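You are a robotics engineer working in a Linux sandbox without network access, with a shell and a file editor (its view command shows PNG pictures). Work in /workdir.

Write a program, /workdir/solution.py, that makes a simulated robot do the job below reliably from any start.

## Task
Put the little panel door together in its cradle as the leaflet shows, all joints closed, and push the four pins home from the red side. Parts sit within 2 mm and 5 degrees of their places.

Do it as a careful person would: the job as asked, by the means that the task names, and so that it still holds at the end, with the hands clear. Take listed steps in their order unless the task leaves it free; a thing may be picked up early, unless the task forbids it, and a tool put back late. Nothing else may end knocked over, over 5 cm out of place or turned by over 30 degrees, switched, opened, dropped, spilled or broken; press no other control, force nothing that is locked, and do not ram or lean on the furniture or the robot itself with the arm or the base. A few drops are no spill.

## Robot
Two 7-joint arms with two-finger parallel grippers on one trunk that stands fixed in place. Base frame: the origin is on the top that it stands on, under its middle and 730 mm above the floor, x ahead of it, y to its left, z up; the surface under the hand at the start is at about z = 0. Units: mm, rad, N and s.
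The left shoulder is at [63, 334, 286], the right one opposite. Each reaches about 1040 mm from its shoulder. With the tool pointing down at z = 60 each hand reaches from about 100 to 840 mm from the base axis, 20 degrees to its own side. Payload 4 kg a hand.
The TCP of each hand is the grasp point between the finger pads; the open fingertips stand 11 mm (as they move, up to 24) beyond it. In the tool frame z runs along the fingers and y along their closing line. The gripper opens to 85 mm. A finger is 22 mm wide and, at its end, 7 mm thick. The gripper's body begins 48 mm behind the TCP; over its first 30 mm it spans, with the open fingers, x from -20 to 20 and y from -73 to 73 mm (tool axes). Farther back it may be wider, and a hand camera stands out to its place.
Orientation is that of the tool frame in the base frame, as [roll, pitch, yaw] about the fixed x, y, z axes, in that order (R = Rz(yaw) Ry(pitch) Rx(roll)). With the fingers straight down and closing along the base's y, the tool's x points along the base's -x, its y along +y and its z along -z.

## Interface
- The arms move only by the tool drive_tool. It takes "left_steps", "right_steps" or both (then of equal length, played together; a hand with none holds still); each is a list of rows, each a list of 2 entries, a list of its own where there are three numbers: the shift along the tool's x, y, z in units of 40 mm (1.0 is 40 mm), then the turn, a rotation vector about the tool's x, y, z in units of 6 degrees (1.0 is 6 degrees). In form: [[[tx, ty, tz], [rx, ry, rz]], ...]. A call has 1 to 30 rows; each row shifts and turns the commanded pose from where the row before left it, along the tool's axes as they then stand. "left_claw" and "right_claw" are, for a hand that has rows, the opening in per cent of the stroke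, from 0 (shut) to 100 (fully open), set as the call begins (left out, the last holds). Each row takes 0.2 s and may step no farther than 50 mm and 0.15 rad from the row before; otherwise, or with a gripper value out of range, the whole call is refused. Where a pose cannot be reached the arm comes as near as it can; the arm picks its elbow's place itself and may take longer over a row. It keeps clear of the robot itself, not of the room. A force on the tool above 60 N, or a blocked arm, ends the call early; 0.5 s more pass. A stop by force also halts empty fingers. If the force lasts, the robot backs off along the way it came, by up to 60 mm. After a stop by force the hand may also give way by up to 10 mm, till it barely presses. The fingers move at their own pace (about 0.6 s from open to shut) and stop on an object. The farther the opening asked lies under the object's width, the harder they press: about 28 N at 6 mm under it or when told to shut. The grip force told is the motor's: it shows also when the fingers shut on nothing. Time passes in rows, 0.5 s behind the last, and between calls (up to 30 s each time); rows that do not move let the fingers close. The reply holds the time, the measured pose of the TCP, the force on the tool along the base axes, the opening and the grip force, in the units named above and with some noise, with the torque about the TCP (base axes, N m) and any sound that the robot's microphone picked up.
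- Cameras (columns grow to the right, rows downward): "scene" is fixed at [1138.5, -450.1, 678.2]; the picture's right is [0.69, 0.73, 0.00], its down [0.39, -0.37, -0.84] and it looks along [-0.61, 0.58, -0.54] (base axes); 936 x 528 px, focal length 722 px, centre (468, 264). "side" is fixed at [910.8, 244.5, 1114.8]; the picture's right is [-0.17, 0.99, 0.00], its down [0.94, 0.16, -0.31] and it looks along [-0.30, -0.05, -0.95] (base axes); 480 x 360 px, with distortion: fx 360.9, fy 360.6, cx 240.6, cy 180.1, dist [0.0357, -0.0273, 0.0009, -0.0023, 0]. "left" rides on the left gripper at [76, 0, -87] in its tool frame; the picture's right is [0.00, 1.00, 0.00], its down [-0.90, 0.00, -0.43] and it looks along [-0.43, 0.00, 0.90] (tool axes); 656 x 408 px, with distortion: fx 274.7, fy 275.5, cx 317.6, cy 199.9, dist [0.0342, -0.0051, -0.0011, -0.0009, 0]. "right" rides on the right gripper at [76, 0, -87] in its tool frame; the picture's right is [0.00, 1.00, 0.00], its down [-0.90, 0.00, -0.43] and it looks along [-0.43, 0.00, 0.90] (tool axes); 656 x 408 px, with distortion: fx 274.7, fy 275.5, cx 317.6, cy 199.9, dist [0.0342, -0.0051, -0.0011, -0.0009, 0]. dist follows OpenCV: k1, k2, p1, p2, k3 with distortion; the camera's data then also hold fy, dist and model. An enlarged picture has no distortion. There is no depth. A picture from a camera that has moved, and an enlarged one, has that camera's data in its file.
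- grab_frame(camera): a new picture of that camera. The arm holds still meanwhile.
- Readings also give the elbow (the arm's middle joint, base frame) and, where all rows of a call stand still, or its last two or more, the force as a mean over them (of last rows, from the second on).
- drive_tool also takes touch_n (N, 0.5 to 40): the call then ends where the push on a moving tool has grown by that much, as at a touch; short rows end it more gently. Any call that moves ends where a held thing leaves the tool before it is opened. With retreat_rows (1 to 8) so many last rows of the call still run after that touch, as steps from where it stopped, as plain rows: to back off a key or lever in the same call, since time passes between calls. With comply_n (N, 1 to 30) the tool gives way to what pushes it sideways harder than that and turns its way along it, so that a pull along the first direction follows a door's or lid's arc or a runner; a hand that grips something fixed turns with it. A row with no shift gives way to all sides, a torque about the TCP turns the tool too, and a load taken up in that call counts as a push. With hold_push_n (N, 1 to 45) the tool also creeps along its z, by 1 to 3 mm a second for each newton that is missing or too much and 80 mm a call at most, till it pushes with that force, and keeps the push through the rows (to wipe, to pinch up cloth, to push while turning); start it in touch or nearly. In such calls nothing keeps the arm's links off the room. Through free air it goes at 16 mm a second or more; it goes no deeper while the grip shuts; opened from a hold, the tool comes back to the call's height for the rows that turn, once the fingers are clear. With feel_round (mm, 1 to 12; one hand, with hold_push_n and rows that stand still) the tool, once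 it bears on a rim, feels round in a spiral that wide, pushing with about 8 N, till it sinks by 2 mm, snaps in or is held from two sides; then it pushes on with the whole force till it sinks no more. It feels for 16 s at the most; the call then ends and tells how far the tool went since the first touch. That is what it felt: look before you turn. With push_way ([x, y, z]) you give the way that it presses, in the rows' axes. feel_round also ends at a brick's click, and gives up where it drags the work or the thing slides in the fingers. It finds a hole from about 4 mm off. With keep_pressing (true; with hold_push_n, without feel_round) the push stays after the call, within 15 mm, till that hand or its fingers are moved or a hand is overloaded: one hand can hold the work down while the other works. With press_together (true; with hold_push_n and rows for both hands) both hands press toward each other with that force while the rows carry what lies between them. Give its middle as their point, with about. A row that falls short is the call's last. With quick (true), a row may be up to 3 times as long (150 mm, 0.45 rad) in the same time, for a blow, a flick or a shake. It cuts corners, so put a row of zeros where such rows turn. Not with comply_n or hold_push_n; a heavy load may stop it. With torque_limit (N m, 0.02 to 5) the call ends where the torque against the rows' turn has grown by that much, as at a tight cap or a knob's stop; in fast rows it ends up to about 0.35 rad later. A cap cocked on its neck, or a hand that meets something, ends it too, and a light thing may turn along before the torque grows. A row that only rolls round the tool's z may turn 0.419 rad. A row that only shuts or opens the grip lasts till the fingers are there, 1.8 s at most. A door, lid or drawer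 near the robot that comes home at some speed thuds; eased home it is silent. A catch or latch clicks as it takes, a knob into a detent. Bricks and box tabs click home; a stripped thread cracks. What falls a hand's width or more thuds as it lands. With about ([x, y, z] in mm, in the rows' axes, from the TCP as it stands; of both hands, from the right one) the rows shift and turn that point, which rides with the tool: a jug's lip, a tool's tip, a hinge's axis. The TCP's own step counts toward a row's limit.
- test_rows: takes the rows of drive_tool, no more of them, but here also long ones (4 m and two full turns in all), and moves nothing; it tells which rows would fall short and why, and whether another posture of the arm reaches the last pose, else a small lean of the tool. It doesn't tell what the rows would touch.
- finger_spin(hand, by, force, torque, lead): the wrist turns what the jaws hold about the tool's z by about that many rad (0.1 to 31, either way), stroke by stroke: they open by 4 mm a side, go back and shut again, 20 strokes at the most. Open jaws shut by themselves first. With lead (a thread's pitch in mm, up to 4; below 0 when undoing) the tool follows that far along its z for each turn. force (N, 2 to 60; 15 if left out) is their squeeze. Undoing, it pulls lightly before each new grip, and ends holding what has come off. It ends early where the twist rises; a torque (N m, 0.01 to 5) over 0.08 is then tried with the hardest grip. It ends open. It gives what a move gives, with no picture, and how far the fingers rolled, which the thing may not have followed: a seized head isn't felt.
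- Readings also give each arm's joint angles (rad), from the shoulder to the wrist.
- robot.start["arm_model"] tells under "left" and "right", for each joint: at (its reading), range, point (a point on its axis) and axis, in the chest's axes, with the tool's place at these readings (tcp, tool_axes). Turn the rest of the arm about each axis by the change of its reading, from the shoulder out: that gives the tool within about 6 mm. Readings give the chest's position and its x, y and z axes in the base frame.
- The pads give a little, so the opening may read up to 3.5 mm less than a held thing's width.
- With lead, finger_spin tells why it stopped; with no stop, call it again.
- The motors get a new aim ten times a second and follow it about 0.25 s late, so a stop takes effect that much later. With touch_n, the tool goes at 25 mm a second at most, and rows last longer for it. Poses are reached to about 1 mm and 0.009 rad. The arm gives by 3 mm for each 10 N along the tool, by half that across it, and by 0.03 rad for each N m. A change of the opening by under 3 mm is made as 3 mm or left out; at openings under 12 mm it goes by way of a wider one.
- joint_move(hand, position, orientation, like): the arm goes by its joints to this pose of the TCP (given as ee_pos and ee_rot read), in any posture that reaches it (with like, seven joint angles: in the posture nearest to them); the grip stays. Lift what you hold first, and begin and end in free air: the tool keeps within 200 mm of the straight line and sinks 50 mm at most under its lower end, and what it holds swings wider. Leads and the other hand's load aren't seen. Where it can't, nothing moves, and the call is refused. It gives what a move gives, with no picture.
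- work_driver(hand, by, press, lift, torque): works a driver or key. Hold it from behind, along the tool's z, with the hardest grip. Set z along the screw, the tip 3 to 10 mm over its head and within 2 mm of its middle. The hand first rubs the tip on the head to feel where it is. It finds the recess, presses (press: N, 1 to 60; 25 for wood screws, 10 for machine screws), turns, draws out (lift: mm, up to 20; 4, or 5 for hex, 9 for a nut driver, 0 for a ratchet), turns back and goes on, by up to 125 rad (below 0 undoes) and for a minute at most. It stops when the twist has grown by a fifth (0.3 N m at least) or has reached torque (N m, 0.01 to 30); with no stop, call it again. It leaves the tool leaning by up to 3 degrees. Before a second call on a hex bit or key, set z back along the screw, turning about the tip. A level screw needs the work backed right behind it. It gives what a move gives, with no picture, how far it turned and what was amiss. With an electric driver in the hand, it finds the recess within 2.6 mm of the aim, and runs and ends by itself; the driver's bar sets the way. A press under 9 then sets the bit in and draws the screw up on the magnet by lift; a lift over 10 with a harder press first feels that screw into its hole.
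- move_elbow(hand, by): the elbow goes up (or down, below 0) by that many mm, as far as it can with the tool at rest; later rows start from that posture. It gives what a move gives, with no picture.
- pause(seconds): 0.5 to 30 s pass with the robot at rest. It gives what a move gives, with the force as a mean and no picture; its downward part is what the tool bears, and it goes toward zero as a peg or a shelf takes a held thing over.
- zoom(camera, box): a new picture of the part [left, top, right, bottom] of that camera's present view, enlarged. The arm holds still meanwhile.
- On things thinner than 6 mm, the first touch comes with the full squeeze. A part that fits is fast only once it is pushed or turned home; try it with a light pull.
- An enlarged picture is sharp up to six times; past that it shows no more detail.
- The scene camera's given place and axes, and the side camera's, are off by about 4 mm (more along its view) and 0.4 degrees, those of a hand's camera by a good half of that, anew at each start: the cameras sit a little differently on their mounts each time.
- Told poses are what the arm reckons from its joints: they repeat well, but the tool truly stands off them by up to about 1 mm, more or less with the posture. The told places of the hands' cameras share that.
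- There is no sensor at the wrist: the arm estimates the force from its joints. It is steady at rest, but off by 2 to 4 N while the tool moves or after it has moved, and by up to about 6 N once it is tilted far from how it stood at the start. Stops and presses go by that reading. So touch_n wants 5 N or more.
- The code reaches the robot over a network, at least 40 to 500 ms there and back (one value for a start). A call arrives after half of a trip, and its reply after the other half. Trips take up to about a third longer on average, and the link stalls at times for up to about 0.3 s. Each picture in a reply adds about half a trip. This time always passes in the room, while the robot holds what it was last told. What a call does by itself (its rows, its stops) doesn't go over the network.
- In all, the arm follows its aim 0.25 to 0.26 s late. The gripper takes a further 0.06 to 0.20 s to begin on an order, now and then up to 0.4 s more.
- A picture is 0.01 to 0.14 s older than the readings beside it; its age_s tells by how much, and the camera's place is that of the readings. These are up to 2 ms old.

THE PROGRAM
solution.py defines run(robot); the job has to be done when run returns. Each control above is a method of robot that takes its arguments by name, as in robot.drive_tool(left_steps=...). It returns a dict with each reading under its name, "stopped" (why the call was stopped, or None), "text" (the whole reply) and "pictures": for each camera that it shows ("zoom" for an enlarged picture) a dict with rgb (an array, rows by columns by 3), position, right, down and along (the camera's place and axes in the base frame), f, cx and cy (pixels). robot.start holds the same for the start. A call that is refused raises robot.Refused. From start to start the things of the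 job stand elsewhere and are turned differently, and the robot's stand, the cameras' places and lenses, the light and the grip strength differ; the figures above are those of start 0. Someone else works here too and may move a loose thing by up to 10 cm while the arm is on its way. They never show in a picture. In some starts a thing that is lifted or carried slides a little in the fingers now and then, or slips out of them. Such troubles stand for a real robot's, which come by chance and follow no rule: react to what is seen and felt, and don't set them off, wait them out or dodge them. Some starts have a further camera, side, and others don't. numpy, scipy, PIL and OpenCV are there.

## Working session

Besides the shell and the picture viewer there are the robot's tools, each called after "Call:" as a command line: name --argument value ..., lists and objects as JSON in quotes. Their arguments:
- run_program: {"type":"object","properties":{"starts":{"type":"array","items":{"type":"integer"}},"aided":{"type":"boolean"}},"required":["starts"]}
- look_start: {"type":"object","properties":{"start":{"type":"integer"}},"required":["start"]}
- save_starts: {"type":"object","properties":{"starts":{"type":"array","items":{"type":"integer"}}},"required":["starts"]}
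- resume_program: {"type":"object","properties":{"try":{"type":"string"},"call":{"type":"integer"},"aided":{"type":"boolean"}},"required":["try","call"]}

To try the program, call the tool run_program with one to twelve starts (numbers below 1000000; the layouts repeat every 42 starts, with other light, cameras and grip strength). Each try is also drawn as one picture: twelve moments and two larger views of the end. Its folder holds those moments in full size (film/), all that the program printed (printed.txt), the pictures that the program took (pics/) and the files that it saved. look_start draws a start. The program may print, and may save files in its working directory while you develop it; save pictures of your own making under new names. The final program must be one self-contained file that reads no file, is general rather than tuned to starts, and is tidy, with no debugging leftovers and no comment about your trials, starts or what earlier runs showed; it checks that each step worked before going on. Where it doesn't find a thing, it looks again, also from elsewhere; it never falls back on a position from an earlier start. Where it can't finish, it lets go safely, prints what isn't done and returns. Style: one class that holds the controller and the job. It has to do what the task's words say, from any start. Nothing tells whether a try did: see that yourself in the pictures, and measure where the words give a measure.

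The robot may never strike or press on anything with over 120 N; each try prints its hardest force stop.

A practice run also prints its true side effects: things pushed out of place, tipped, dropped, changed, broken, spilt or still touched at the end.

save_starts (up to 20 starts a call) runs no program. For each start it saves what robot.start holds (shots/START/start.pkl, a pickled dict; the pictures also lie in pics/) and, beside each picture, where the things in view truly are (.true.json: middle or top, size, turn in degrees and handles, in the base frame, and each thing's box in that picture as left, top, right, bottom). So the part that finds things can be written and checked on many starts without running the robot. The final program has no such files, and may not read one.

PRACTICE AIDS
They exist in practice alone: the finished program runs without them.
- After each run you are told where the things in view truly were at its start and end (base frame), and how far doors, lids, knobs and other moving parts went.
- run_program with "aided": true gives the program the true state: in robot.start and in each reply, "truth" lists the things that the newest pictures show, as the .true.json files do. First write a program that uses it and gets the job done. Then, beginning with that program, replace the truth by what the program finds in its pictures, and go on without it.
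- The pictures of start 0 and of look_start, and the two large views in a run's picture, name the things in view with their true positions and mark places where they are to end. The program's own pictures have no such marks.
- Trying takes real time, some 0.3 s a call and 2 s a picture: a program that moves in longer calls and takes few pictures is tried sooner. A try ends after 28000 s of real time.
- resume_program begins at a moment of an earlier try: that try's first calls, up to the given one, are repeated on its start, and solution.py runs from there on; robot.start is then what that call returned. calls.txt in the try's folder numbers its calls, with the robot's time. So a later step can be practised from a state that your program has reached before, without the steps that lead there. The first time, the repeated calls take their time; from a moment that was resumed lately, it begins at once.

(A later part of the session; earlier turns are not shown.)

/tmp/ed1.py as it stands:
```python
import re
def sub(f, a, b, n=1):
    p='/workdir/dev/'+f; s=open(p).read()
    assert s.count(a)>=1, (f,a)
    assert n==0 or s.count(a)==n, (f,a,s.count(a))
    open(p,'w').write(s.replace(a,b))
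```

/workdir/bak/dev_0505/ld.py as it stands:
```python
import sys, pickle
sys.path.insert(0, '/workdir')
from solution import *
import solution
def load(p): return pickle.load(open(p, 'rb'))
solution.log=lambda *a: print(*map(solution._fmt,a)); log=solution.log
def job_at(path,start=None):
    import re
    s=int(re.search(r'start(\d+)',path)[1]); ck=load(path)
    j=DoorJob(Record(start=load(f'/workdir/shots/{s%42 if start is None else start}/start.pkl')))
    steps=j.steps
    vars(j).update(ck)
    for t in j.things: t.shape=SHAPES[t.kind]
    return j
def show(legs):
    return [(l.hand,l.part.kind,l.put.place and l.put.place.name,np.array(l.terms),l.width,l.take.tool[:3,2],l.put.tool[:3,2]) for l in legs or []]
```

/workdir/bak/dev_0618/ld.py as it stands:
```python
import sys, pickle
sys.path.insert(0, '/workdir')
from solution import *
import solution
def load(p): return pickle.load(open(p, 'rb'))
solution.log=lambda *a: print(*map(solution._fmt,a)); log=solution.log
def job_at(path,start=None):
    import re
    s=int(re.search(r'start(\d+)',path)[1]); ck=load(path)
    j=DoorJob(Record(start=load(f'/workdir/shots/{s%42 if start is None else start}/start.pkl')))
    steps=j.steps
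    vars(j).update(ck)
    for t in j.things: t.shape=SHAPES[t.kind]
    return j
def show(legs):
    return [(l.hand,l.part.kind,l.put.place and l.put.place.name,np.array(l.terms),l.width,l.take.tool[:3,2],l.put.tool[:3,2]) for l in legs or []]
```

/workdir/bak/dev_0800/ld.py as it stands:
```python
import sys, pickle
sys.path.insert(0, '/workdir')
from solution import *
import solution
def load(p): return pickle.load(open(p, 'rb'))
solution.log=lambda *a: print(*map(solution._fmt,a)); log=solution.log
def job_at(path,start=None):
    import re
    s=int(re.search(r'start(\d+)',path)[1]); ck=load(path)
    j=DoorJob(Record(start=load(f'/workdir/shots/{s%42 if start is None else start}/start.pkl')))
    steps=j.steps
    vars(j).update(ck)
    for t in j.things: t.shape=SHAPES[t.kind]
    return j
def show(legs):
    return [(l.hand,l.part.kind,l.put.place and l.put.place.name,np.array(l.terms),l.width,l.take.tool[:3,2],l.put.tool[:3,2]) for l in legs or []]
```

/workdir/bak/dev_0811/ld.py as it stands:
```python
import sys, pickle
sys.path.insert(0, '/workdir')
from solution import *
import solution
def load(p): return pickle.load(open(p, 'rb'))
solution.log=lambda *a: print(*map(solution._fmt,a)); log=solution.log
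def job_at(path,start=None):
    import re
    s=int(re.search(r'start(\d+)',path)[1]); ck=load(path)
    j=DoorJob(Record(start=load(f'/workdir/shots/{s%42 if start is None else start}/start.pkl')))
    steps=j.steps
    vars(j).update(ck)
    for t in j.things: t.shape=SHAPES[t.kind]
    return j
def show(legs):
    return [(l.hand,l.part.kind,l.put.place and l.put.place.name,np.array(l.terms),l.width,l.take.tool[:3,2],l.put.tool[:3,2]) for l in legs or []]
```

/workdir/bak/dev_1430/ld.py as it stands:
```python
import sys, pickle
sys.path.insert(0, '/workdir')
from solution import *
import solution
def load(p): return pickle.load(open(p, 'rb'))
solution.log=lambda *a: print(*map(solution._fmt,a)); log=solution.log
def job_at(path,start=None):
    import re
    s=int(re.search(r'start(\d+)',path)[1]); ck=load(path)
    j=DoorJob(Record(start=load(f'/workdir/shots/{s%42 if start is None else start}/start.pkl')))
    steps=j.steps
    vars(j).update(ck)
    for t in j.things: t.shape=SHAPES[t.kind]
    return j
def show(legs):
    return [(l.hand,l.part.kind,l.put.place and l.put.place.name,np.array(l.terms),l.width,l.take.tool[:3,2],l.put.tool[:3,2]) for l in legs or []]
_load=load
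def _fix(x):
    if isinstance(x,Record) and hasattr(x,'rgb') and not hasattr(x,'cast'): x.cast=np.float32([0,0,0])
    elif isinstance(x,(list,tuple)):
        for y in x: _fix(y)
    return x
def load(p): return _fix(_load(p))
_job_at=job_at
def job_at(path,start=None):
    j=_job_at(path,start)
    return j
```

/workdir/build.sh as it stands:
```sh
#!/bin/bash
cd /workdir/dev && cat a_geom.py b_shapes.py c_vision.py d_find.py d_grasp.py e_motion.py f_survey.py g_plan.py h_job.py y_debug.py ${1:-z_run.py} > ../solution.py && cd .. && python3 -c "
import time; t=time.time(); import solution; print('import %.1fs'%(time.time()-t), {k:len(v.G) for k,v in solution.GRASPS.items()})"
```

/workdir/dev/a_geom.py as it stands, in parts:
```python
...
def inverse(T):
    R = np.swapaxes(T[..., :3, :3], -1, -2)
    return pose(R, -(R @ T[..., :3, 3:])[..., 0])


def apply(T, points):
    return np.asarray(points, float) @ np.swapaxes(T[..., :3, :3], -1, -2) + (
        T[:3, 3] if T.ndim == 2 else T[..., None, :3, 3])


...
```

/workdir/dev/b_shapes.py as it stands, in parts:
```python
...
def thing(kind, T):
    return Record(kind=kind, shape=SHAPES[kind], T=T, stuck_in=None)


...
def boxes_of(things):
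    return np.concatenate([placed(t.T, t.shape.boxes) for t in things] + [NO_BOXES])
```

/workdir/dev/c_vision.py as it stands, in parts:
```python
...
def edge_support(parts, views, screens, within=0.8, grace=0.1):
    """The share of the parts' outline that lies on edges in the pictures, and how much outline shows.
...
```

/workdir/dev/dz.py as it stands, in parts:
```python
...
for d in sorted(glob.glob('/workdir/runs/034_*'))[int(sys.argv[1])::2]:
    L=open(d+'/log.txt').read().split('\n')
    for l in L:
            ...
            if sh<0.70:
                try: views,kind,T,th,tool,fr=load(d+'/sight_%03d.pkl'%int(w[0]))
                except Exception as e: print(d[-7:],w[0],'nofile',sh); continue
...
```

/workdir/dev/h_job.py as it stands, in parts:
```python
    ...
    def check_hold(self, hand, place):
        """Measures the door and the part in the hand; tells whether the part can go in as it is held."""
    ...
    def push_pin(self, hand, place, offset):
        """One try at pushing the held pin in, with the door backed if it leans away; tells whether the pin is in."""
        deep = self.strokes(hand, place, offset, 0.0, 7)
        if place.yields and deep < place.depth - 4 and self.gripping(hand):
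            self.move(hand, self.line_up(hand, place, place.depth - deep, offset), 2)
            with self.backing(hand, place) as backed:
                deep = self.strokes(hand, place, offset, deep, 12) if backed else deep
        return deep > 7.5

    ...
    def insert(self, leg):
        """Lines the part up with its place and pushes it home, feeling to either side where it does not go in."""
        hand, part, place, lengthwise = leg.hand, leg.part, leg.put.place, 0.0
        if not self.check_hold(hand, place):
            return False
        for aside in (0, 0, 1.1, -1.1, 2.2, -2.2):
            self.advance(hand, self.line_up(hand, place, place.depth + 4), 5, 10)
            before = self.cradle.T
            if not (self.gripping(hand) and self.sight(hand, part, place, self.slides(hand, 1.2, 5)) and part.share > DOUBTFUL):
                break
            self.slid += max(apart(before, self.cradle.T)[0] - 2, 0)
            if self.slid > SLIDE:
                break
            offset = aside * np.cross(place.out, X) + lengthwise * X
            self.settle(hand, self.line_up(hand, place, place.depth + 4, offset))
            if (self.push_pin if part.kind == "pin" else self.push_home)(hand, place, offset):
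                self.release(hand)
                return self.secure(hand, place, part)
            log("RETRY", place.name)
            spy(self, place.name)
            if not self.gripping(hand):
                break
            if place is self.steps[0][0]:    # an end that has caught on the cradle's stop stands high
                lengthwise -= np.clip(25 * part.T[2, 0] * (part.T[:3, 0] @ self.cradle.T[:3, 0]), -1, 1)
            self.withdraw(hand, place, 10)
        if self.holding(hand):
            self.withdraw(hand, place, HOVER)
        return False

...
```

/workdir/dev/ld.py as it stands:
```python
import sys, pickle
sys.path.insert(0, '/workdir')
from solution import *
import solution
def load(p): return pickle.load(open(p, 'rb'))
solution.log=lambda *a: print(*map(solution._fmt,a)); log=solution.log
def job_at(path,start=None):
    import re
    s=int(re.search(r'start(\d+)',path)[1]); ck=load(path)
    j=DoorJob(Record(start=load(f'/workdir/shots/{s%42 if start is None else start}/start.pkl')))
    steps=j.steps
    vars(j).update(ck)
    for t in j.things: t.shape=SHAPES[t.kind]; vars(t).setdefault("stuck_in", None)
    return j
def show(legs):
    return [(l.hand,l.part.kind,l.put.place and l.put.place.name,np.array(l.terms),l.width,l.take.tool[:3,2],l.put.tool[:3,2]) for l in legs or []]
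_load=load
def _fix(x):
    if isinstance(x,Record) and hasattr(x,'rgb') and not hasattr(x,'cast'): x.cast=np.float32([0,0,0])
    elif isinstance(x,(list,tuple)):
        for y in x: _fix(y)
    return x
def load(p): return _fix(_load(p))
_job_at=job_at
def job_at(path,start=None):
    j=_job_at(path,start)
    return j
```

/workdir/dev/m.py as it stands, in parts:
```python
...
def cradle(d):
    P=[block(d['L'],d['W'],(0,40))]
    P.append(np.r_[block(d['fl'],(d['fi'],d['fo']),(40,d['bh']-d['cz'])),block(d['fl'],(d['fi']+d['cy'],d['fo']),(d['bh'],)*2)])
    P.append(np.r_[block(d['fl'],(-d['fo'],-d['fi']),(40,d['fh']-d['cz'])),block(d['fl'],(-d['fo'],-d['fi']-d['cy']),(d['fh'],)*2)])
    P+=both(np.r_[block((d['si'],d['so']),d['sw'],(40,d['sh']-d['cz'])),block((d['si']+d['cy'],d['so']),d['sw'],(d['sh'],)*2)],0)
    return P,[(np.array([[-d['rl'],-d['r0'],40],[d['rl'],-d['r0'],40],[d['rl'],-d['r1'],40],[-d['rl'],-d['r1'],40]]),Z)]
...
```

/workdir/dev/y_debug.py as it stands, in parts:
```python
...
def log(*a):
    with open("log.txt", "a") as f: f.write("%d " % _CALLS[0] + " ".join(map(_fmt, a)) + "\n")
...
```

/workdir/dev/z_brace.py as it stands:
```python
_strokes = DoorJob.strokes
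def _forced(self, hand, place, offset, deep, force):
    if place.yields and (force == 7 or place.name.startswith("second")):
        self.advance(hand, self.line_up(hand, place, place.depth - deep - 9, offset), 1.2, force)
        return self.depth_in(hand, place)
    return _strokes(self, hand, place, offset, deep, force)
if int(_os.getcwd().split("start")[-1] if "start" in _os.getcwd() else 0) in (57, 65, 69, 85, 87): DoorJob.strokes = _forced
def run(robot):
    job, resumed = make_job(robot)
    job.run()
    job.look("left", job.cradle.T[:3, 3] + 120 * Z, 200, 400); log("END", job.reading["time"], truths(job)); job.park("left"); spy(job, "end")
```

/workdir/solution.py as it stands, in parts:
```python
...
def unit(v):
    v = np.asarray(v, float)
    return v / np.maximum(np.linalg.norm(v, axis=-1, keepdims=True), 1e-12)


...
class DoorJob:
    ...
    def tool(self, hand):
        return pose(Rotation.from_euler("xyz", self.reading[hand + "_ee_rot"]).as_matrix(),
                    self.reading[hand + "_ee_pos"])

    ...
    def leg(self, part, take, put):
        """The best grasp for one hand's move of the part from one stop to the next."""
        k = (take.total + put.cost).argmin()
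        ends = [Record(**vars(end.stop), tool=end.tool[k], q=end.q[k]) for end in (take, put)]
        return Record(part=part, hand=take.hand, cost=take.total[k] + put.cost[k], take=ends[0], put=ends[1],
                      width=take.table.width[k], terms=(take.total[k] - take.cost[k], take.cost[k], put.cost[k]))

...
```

View /tmp/m.jpg

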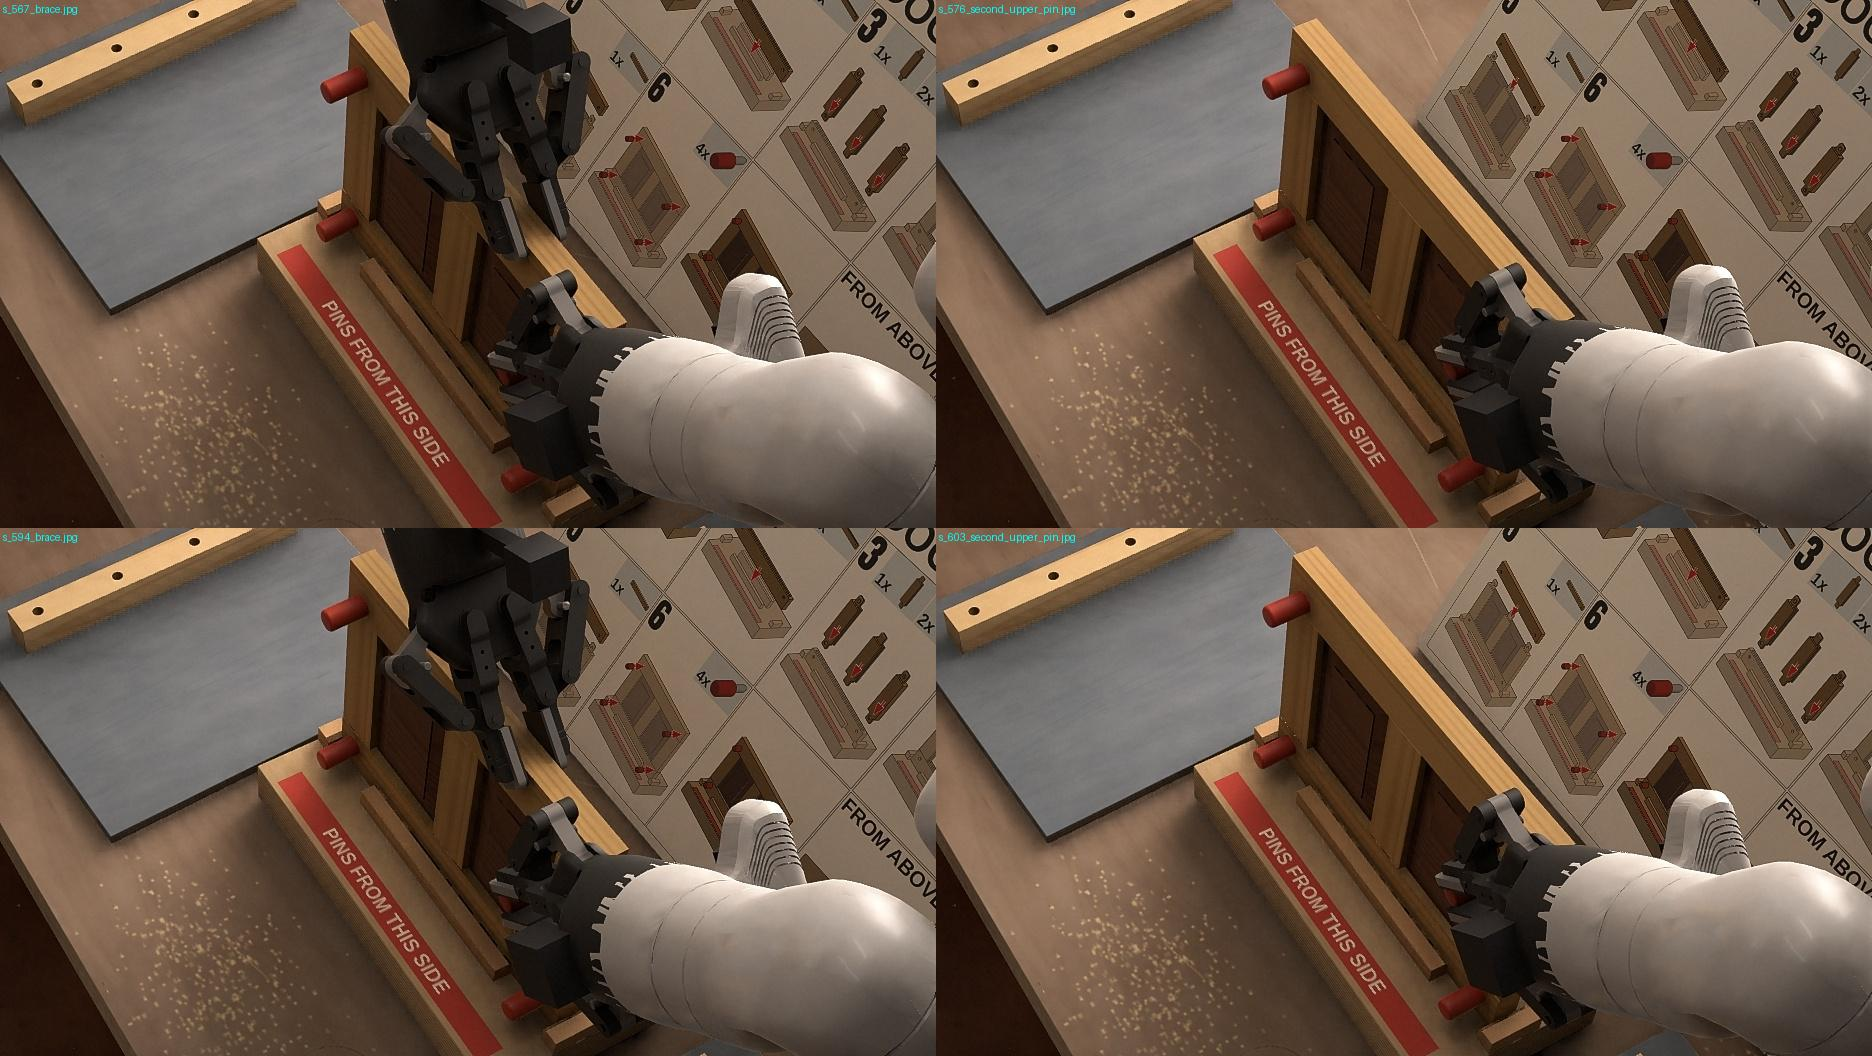

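```bash
cd /workdir && python3 - <<'E'
import cv2
a=cv2.imread('runs/036_start57/o_554_own.jpg'); b=cv2.imread('runs/036_start57/o_554_far.jpg')
a=cv2.resize(a,None,fx=2.2,fy=2.2,interpolation=cv2.INTER_CUBIC); cv2.imwrite('/tmp/m.jpg',a); print(a.shape,b.shape)
E
```

```text
(906, 1443, 3) (528, 936, 3)
```

View /tmp/m.jpg

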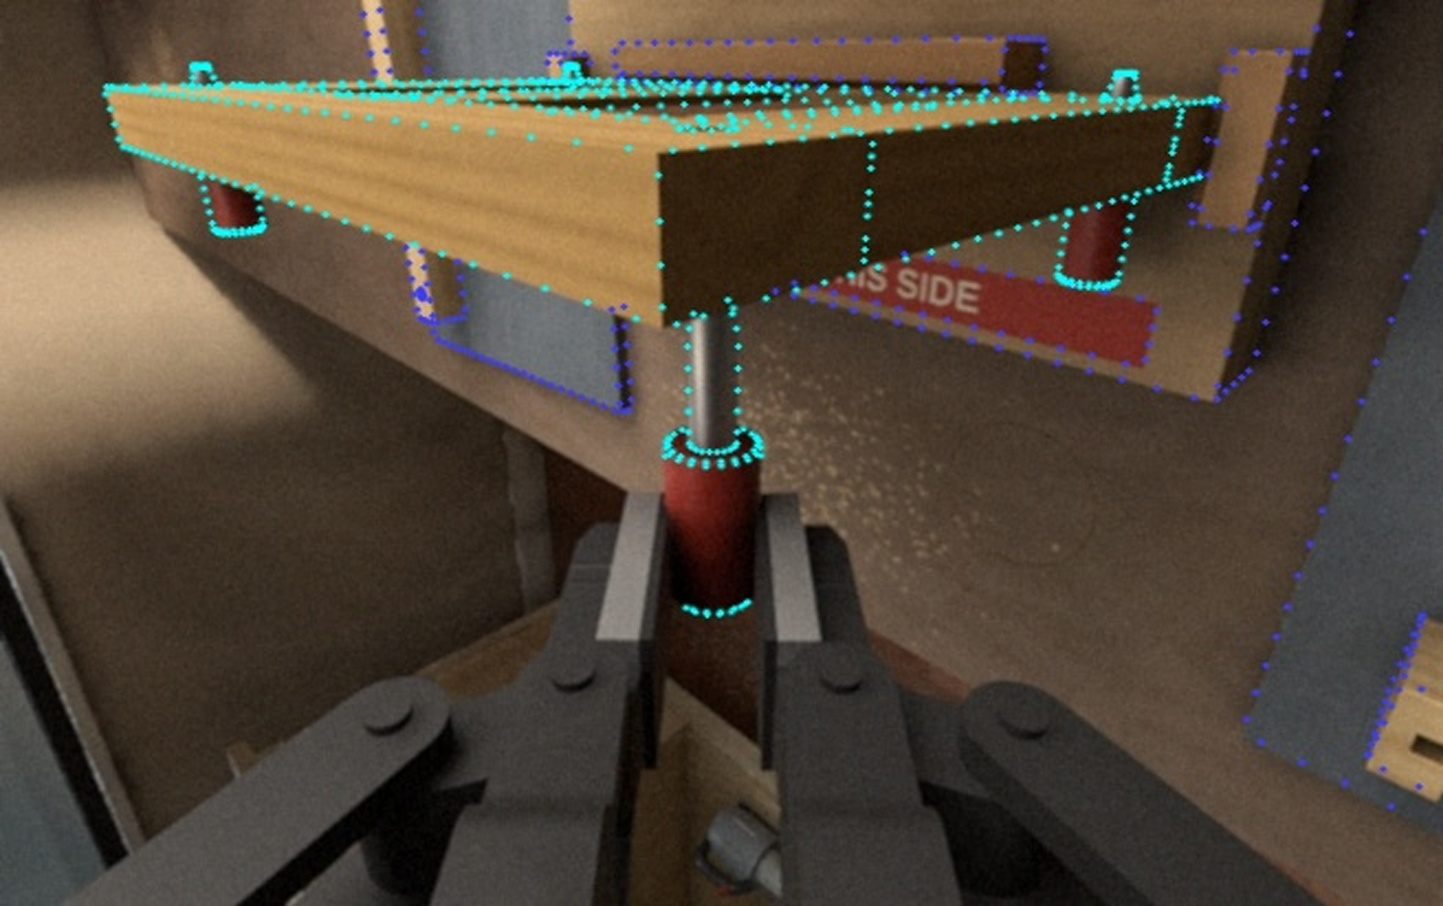

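```bash
cd /workdir/dev && cat > pb.py <<'E'
from ld import *
import glob,re
solution.log=lambda *a:None
rows=[]
for d in sorted(glob.glob('/workdir/runs/03[0-4]_*')):
    L=[l for l in open(d+'/log.txt').read().split('\n') if l]
    last=None; fresh=False
    for i,l in enumerate(L):
        w=l.split()
        if len(w)<2: continue
        if w[1]=='room': fresh=True
        if w[1]=='part': last=int(w[0])
        if w[1]=='depth' and fresh:
            fresh=False
            try: views,kind,T,th,tool,fr=load(d+'/sight_%03d.pkl'%last)
            except Exception: continue
            c=[t for k,t in th if k=='cradle'][0]; p=apply(inverse(c),T[:3,3]); cam=apply(inverse(c),views[0].T[:3,3])
            seq=[]
            for m in L[i:]:
                v=m.split()
                if v[1]=='depth': seq.append((float(v[2]),float(v[4])))
                if v[1] in('RESULT','RETRY','FAILED'): end=v[1]; break
            pins=[np.array(list(map(int,x.split(',')))) for x in re.findall(r'pi\[([-\d,]+)\]',l)]
            sts=[np.array(list(map(int,x.split(',')))) for x in re.findall(r'st\[([-\d,]+)\]',l)]
            own=[q for q in pins if abs(q[0]-p[0])<12 and abs(q[2]-p[2])<12]
            up=p[2]>100
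            err=None
            if own and sts:
                s=max(sts,key=lambda s:s[2]) if up else min(sts,key=lambda s:s[2])
                err=(own[0][0]-s[0]-117*np.sign(p[0]),own[0][2]-(205 if up else 63))
            far=edge_support([thing('pin',T)],views[1:],boxes_of([thing(*t) for t in th]))[1] if len(views)>1 else 0
            rows.append((up,cam[1],d[-11:],cam-p,seq,end,err,far,np.sign(p[0])))
for up in (True,False):
    for r in sorted([r for r in rows if r[0]==up],key=lambda r:r[1]):
        s=r[4]; bad=r[5]!='RESULT' or max(a for a,b in s)<19
        if up or bad: print('U' if up else 'L',r[2],'camy %4.0f'%r[1],np.round(r[3]).astype(int),'first %.1f n %d max %.0f'%(s[0][1]-s[0][0],len(s),max(a for a,b in s)),r[5],r[6] and tuple(map(int,r[6])),'far %.0f'%r[7],'BAD'*bad)
print(sum(not r[0] for r in rows))
E
python3 pb.py
```

```text
U 034_start65 camy -174 [ -47 -136   15] first 1.8 n 3 max 11 RESULT (0, 0) far 0 BAD
U 030_start16 camy -163 [ -44 -123   74] first 0.4 n 3 max 24 RESULT None far 15 
U 034_start61 camy -158 [ -73 -119   44] first 0.4 n 3 max 26 RESULT (1, 0) far 0 
U 030_start19 camy -156 [ -76 -118   42] first 6.9 n 5 max 23 RESULT (-1, 1) far 28 
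U 034_start62 camy -155 [  72 -118   42] first 2.3 n 5 max 17 RESULT (0, 0) far 29 BAD
U 032_start54 camy -136 [-53 -97  97] first 0.2 n 3 max 24 RESULT (-1, 0) far 25 
U 034_start67 camy -135 [ 51 -96  91] first 4.4 n 5 max 22 RESULT None far 18 
U 032_start42 camy -133 [  3 -94 103] first 0.3 n 3 max 25 RESULT None far 15 
U 030_start24 camy -132 [ 51 -93  91] first 4.6 n 4 max 7 RETRY (-1, 0) far 16 BAD
U /031_start0 camy -131 [ -4 -93 109] first -0.2 n 3 max 25 RESULT None far 18 
U 032_start53 camy -131 [ 53 -91  95] first 0.1 n 3 max 24 RESULT None far 30 
U 030_start23 camy -129 [ 51 -90  94] first 6.0 n 6 max 25 RESULT (0, 0) far 25 
U 033_start66 camy -127 [ 55 -88  93] first 1.5 n 4 max 24 RESULT (0, 1) far 14 
U 033_start66 camy -121 [  2 -81 113] first 0.5 n 3 max 13 RESULT None far 23 BAD
U 034_start67 camy  -13 [ 35  26 124] first 4.9 n 6 max 18 RESULT (0, -1) far 11 BAD
U 031_start46 camy  -12 [-61  28 110] first 4.1 n 5 max 24 RESULT (0, 0) far 28 
U 031_start46 camy   11 [ 28  53 105] first 0.2 n 4 max 23 RESULT None far 0 
U 032_start51 camy   12 [-54  51  95] first 0.4 n 4 max 24 RESULT (-1, 0) far 19 
U 034_start59 camy   12 [ 29  51 105] first 4.3 n 6 max 22 RESULT (1, 0) far 15 
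U 032_start51 camy   12 [-54  52  94] first 0.5 n 3 max 24 RESULT (0, 0) far 3 
U 032_start43 camy   13 [-53  52  96] first 0.3 n 2 max 21 RESULT None far 21 
U 031_start20 camy   14 [77 53 79] first 0.2 n 3 max 23 RESULT (0, 0) far 3 
U 030_start20 camy   14 [77 53 80] first 0.1 n 4 max 22 RESULT (0, 0) far 5 
U 031_start27 camy   15 [ 30  54 113] first 6.5 n 4 max 24 RESULT (-1, 0) far 28 
U 034_start58 camy   15 [-54  53  95] first 0.5 n 3 max 24 RESULT None far 11 
U 034_start59 camy   15 [105  55  -1] first 3.6 n 4 max 24 RESULT None far 13 
U 032_start43 camy   15 [-26  57 105] first 5.0 n 4 max 24 RESULT None far 21 
U 034_start62 camy   15 [52 54 93] first 2.9 n 5 max 24 RESULT None far 30 
U /031_start1 camy   15 [-28  56 102] first 0.4 n 3 max 23 RESULT None far 15 
U 031_start26 camy   15 [ 56  55 100] first 0.2 n 3 max 24 RESULT (0, 2) far 16 
U 034_start57 camy   16 [-110   55    0] first 5.4 n 4 max 24 RESULT (0, 1) far 34 
U 034_start64 camy   16 [  1  55 113] first 0.3 n 3 max 25 RESULT None far 14 
U 034_start63 camy   16 [57 54 96] first 7.2 n 5 max 23 RESULT (1, 1) far 17 
U 032_start53 camy   16 [  0  57 111] first 0.3 n 4 max 25 RESULT None far 8 
U /031_start9 camy   17 [-56  56  97] first 1.2 n 4 max 24 RESULT None far 29 
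U 032_start49 camy   17 [  0  56 115] first 0.8 n 3 max 24 RESULT (0, 0) far 28 
U 030_start21 camy   17 [54 56 98] first 6.3 n 4 max 13 RESULT (1, 1) far 23 BAD
U 031_start45 camy   17 [-108   56    0] first 2.5 n 4 max 24 RESULT None far 10 
U /031_start1 camy   17 [-53  56  91] first 7.6 n 4 max 5 RETRY None far 13 BAD
U /031_start9 camy   17 [-56  56  97] first 5.1 n 5 max 24 RESULT (0, 1) far 30 
U 034_start58 camy   17 [-28  56 106] first 0.4 n 3 max 24 RESULT None far 14 
U 030_start24 camy   17 [ 25  56 106] first 0.2 n 3 max 24 RESULT None far 26 
U 031_start48 camy   17 [-29  56 107] first 5.5 n 4 max 22 RESULT (0, 2) far 7 
U 034_start57 camy   17 [81 55 80] first 9.6 n 2 max 1 RETRY (1, 2) far 6 BAD
U 034_start57 camy   17 [57 57 95] first 10.4 n 2 max 2 RETRY (2, 3) far 0 BAD
U 031_start26 camy   17 [ -2  57 114] first 0.4 n 5 max 24 RESULT (0, 1) far 10 
U 030_start19 camy   17 [-114   56    2] first 0.8 n 5 max 19 RESULT None far 35 BAD
U 032_start42 camy   18 [ -2  58 105] first 1.5 n 4 max 23 RESULT None far 17 
U 032_start49 camy   18 [113  58  -2] first 0.0 n 3 max 24 RESULT (1, 0) far 39 
U 032_start56 camy   18 [ 26  57 106] first 0.3 n 3 max 24 RESULT None far 11 
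U 030_start18 camy   18 [ 27  57 107] first 5.5 n 4 max 24 RESULT None far 31 
U 034_start64 camy   18 [-54  57  97] first 0.5 n 3 max 25 RESULT (0, 0) far 28 
U 034_start60 camy   18 [ 27  57 111] first 0.3 n 3 max 24 RESULT (1, 0) far 30 
U 032_start44 camy   18 [  0  58 110] first 9.0 n 4 max 12 RESULT (0, 2) far 0 BAD
U 030_start16 camy   18 [-28  57 107] first 0.2 n 3 max 24 RESULT None far 18 
U 032_start44 camy   19 [-27  57 104] first 0.1 n 3 max 23 RESULT (0, 1) far 26 
U 030_start10 camy   19 [ -1  58 108] first 0.3 n 3 max 25 RESULT None far 10 
U 034_start60 camy   19 [ -2  58 110] first 0.1 n 3 max 23 RESULT None far 30 
U 032_start47 camy   19 [77 59 75] first 0.1 n 3 max 23 RESULT None far 31 
U 034_start50 camy   20 [  1  58 113] first 3.9 n 4 max 24 RESULT (0, 1) far 21 
U 030_start17 camy   20 [103  59  -1] first 4.0 n 5 max 25 RESULT (0, 0) far 21 
U 034_start52 camy   20 [-28  59 103] first 4.3 n 4 max 24 RESULT None far 16 
U 030_start18 camy   20 [ 27  58 109] first 6.0 n 4 max 12 RESULT (0, 0) far 29 BAD
U 034_start50 camy   20 [-27  57 109] first 0.8 n 4 max 23 RESULT (1, 0) far 21 
U 031_start48 camy   20 [-26  59 107] first 4.0 n 2 max 10 RESULT (-1, 0) far 7 BAD
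U 031_start45 camy   20 [57 59 97] first -0.1 n 4 max 24 RESULT None far 29 
U 031_start25 camy   21 [ 27  59 110] first 2.5 n 4 max 25 RESULT (-1, 0) far 14 
U 034_start57 camy   21 [57 59 95] first 9.1 n 4 max 10 RESULT (1, 2) far 0 BAD
U 031_start27 camy   21 [55 60 98] first 0.5 n 4 max 24 RESULT None far 30 
U 034_start63 camy   21 [104  60   0] first -0.3 n 2 max 21 RESULT None far 27 
U 030_start23 camy   21 [-108   60   -1] first 0.6 n 3 max 22 RESULT (0, 0) far 4 
U 032_start55 camy   21 [110  61   1] first -0.0 n 3 max 24 RESULT None far 33 
U 034_start61 camy   22 [-110   61    0] first 0.1 n 3 max 25 RESULT None far 6 
U 030_start11 camy   22 [  1  61 109] first 0.3 n 3 max 24 RESULT None far 26 
U 031_start48 camy   22 [-28  61 105] first 0.4 n 3 max 25 RESULT None far 12 
U 030_start21 camy   22 [106  61   2] first 5.3 n 5 max 22 RESULT (1, 0) far 27 
U 032_start54 camy   22 [-27  61 104] first 0.0 n 3 max 24 RESULT (1, 0) far 25 
U 031_start25 camy   22 [ -3  61 106] first 4.4 n 6 max 14 RESULT (0, 1) far 7 BAD
U /031_start0 camy   23 [  3  61 110] first 3.9 n 4 max 23 RESULT None far 3 
U 030_start11 camy   23 [ -1  62 109] first 0.1 n 3 max 25 RESULT None far 26 
U 032_start56 camy   24 [-103   64   27] first 0.2 n 3 max 25 RESULT (0, 0) far 18 
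U 030_start10 camy   25 [-24  65  98] first 1.0 n 3 max 25 RESULT (0, 1) far 18 
U 030_start20 camy   26 [-107   65    2] first 5.0 n 4 max 22 RESULT None far 33 
U 032_start47 camy   27 [-108   65   -1] first -0.1 n 4 max 25 RESULT (0, 0) far 12 
U 031_start20 camy   28 [-106   66    2] first 0.3 n 4 max 25 RESULT None far 33 
U 030_start17 camy   43 [ 0 82 83] first 0.1 n 4 max 25 RESULT (0, 0) far 15 
U 032_start55 camy   47 [-83  86   2] first 5.9 n 6 max 16 RESULT (0, 0) far 0 BAD
L 034_start62 camy -158 [ -54 -120   57] first 0.0 n 2 max 2 RETRY (-1, 6) far 0 BAD
L 031_start46 camy  -17 [ 65  23 113] first 0.3 n 2 max 0 RETRY (1, 2) far 2 BAD
L 031_start46 camy   -9 [-63  29 113] first 0.6 n 2 max -1 RETRY (-2, 3) far 0 BAD
89
```

```bash
cd /workdir && python3 - <<'E'
exec(open('/tmp/ed1.py').read())
sub('h_job.py','''        """Lines the part up with its place and pushes it home, feeling to either side where it does not go in."""
        hand, part, place, lengthwise = leg.hand, leg.part, leg.put.place, 0.0
        if not self.check_hold(hand, place):
            return False
        for aside in (0, 0, 1.1, -1.1, 2.2, -2.2):
''','''        """Lines the part up with its place and pushes it home, feeling to either side where it does not go in.

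        A pin is felt for along the camera's line of sight, where the picture tells least.
        """
        hand, part, place, lengthwise, pin = leg.hand, leg.part, leg.put.place, 0.0, leg.part.kind == "pin"
        if not self.check_hold(hand, place):
            return False
        for aside in (0, 2, 3.8, -2, 0.5, 5.5) if pin else (0, 0, 1.1, -1.1, 2.2, -2.2):
''')
sub('h_job.py','''            offset = aside * np.cross(place.out, X) + lengthwise * X
''','''            sight_line = (part.T - self.tool(hand) @ self.mount[hand])[:3, 3] @ self.cradle.T[:3, :3]
            offset = aside * (unit(sight_line * (1, 0, 1)) if pin else Y) + lengthwise * X
''')
sub('h_job.py','(self.push_pin if part.kind == "pin" else self.push_home)','(self.push_pin if pin else self.push_home)')
sub('h_job.py','if place.yields and deep < place.depth - 4 and','if place.yields and 0 < deep < place.depth - 4 and')
sub('z_brace.py','(57, 65, 69, 85, 87)','(69, 85, 87)')
E
./build.sh z_brace.py; python3 -m pyflakes solution.py 2>/dev/null | head; mkdir -p bak/dev_1600; cp dev/[a-hyz]_*.py bak/dev_1600/
```

```text
import 1.1s {'stile': 752, 'end rail': 1092, 'centre rail': 546, 'panel': 104, 'pin': 710}
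```

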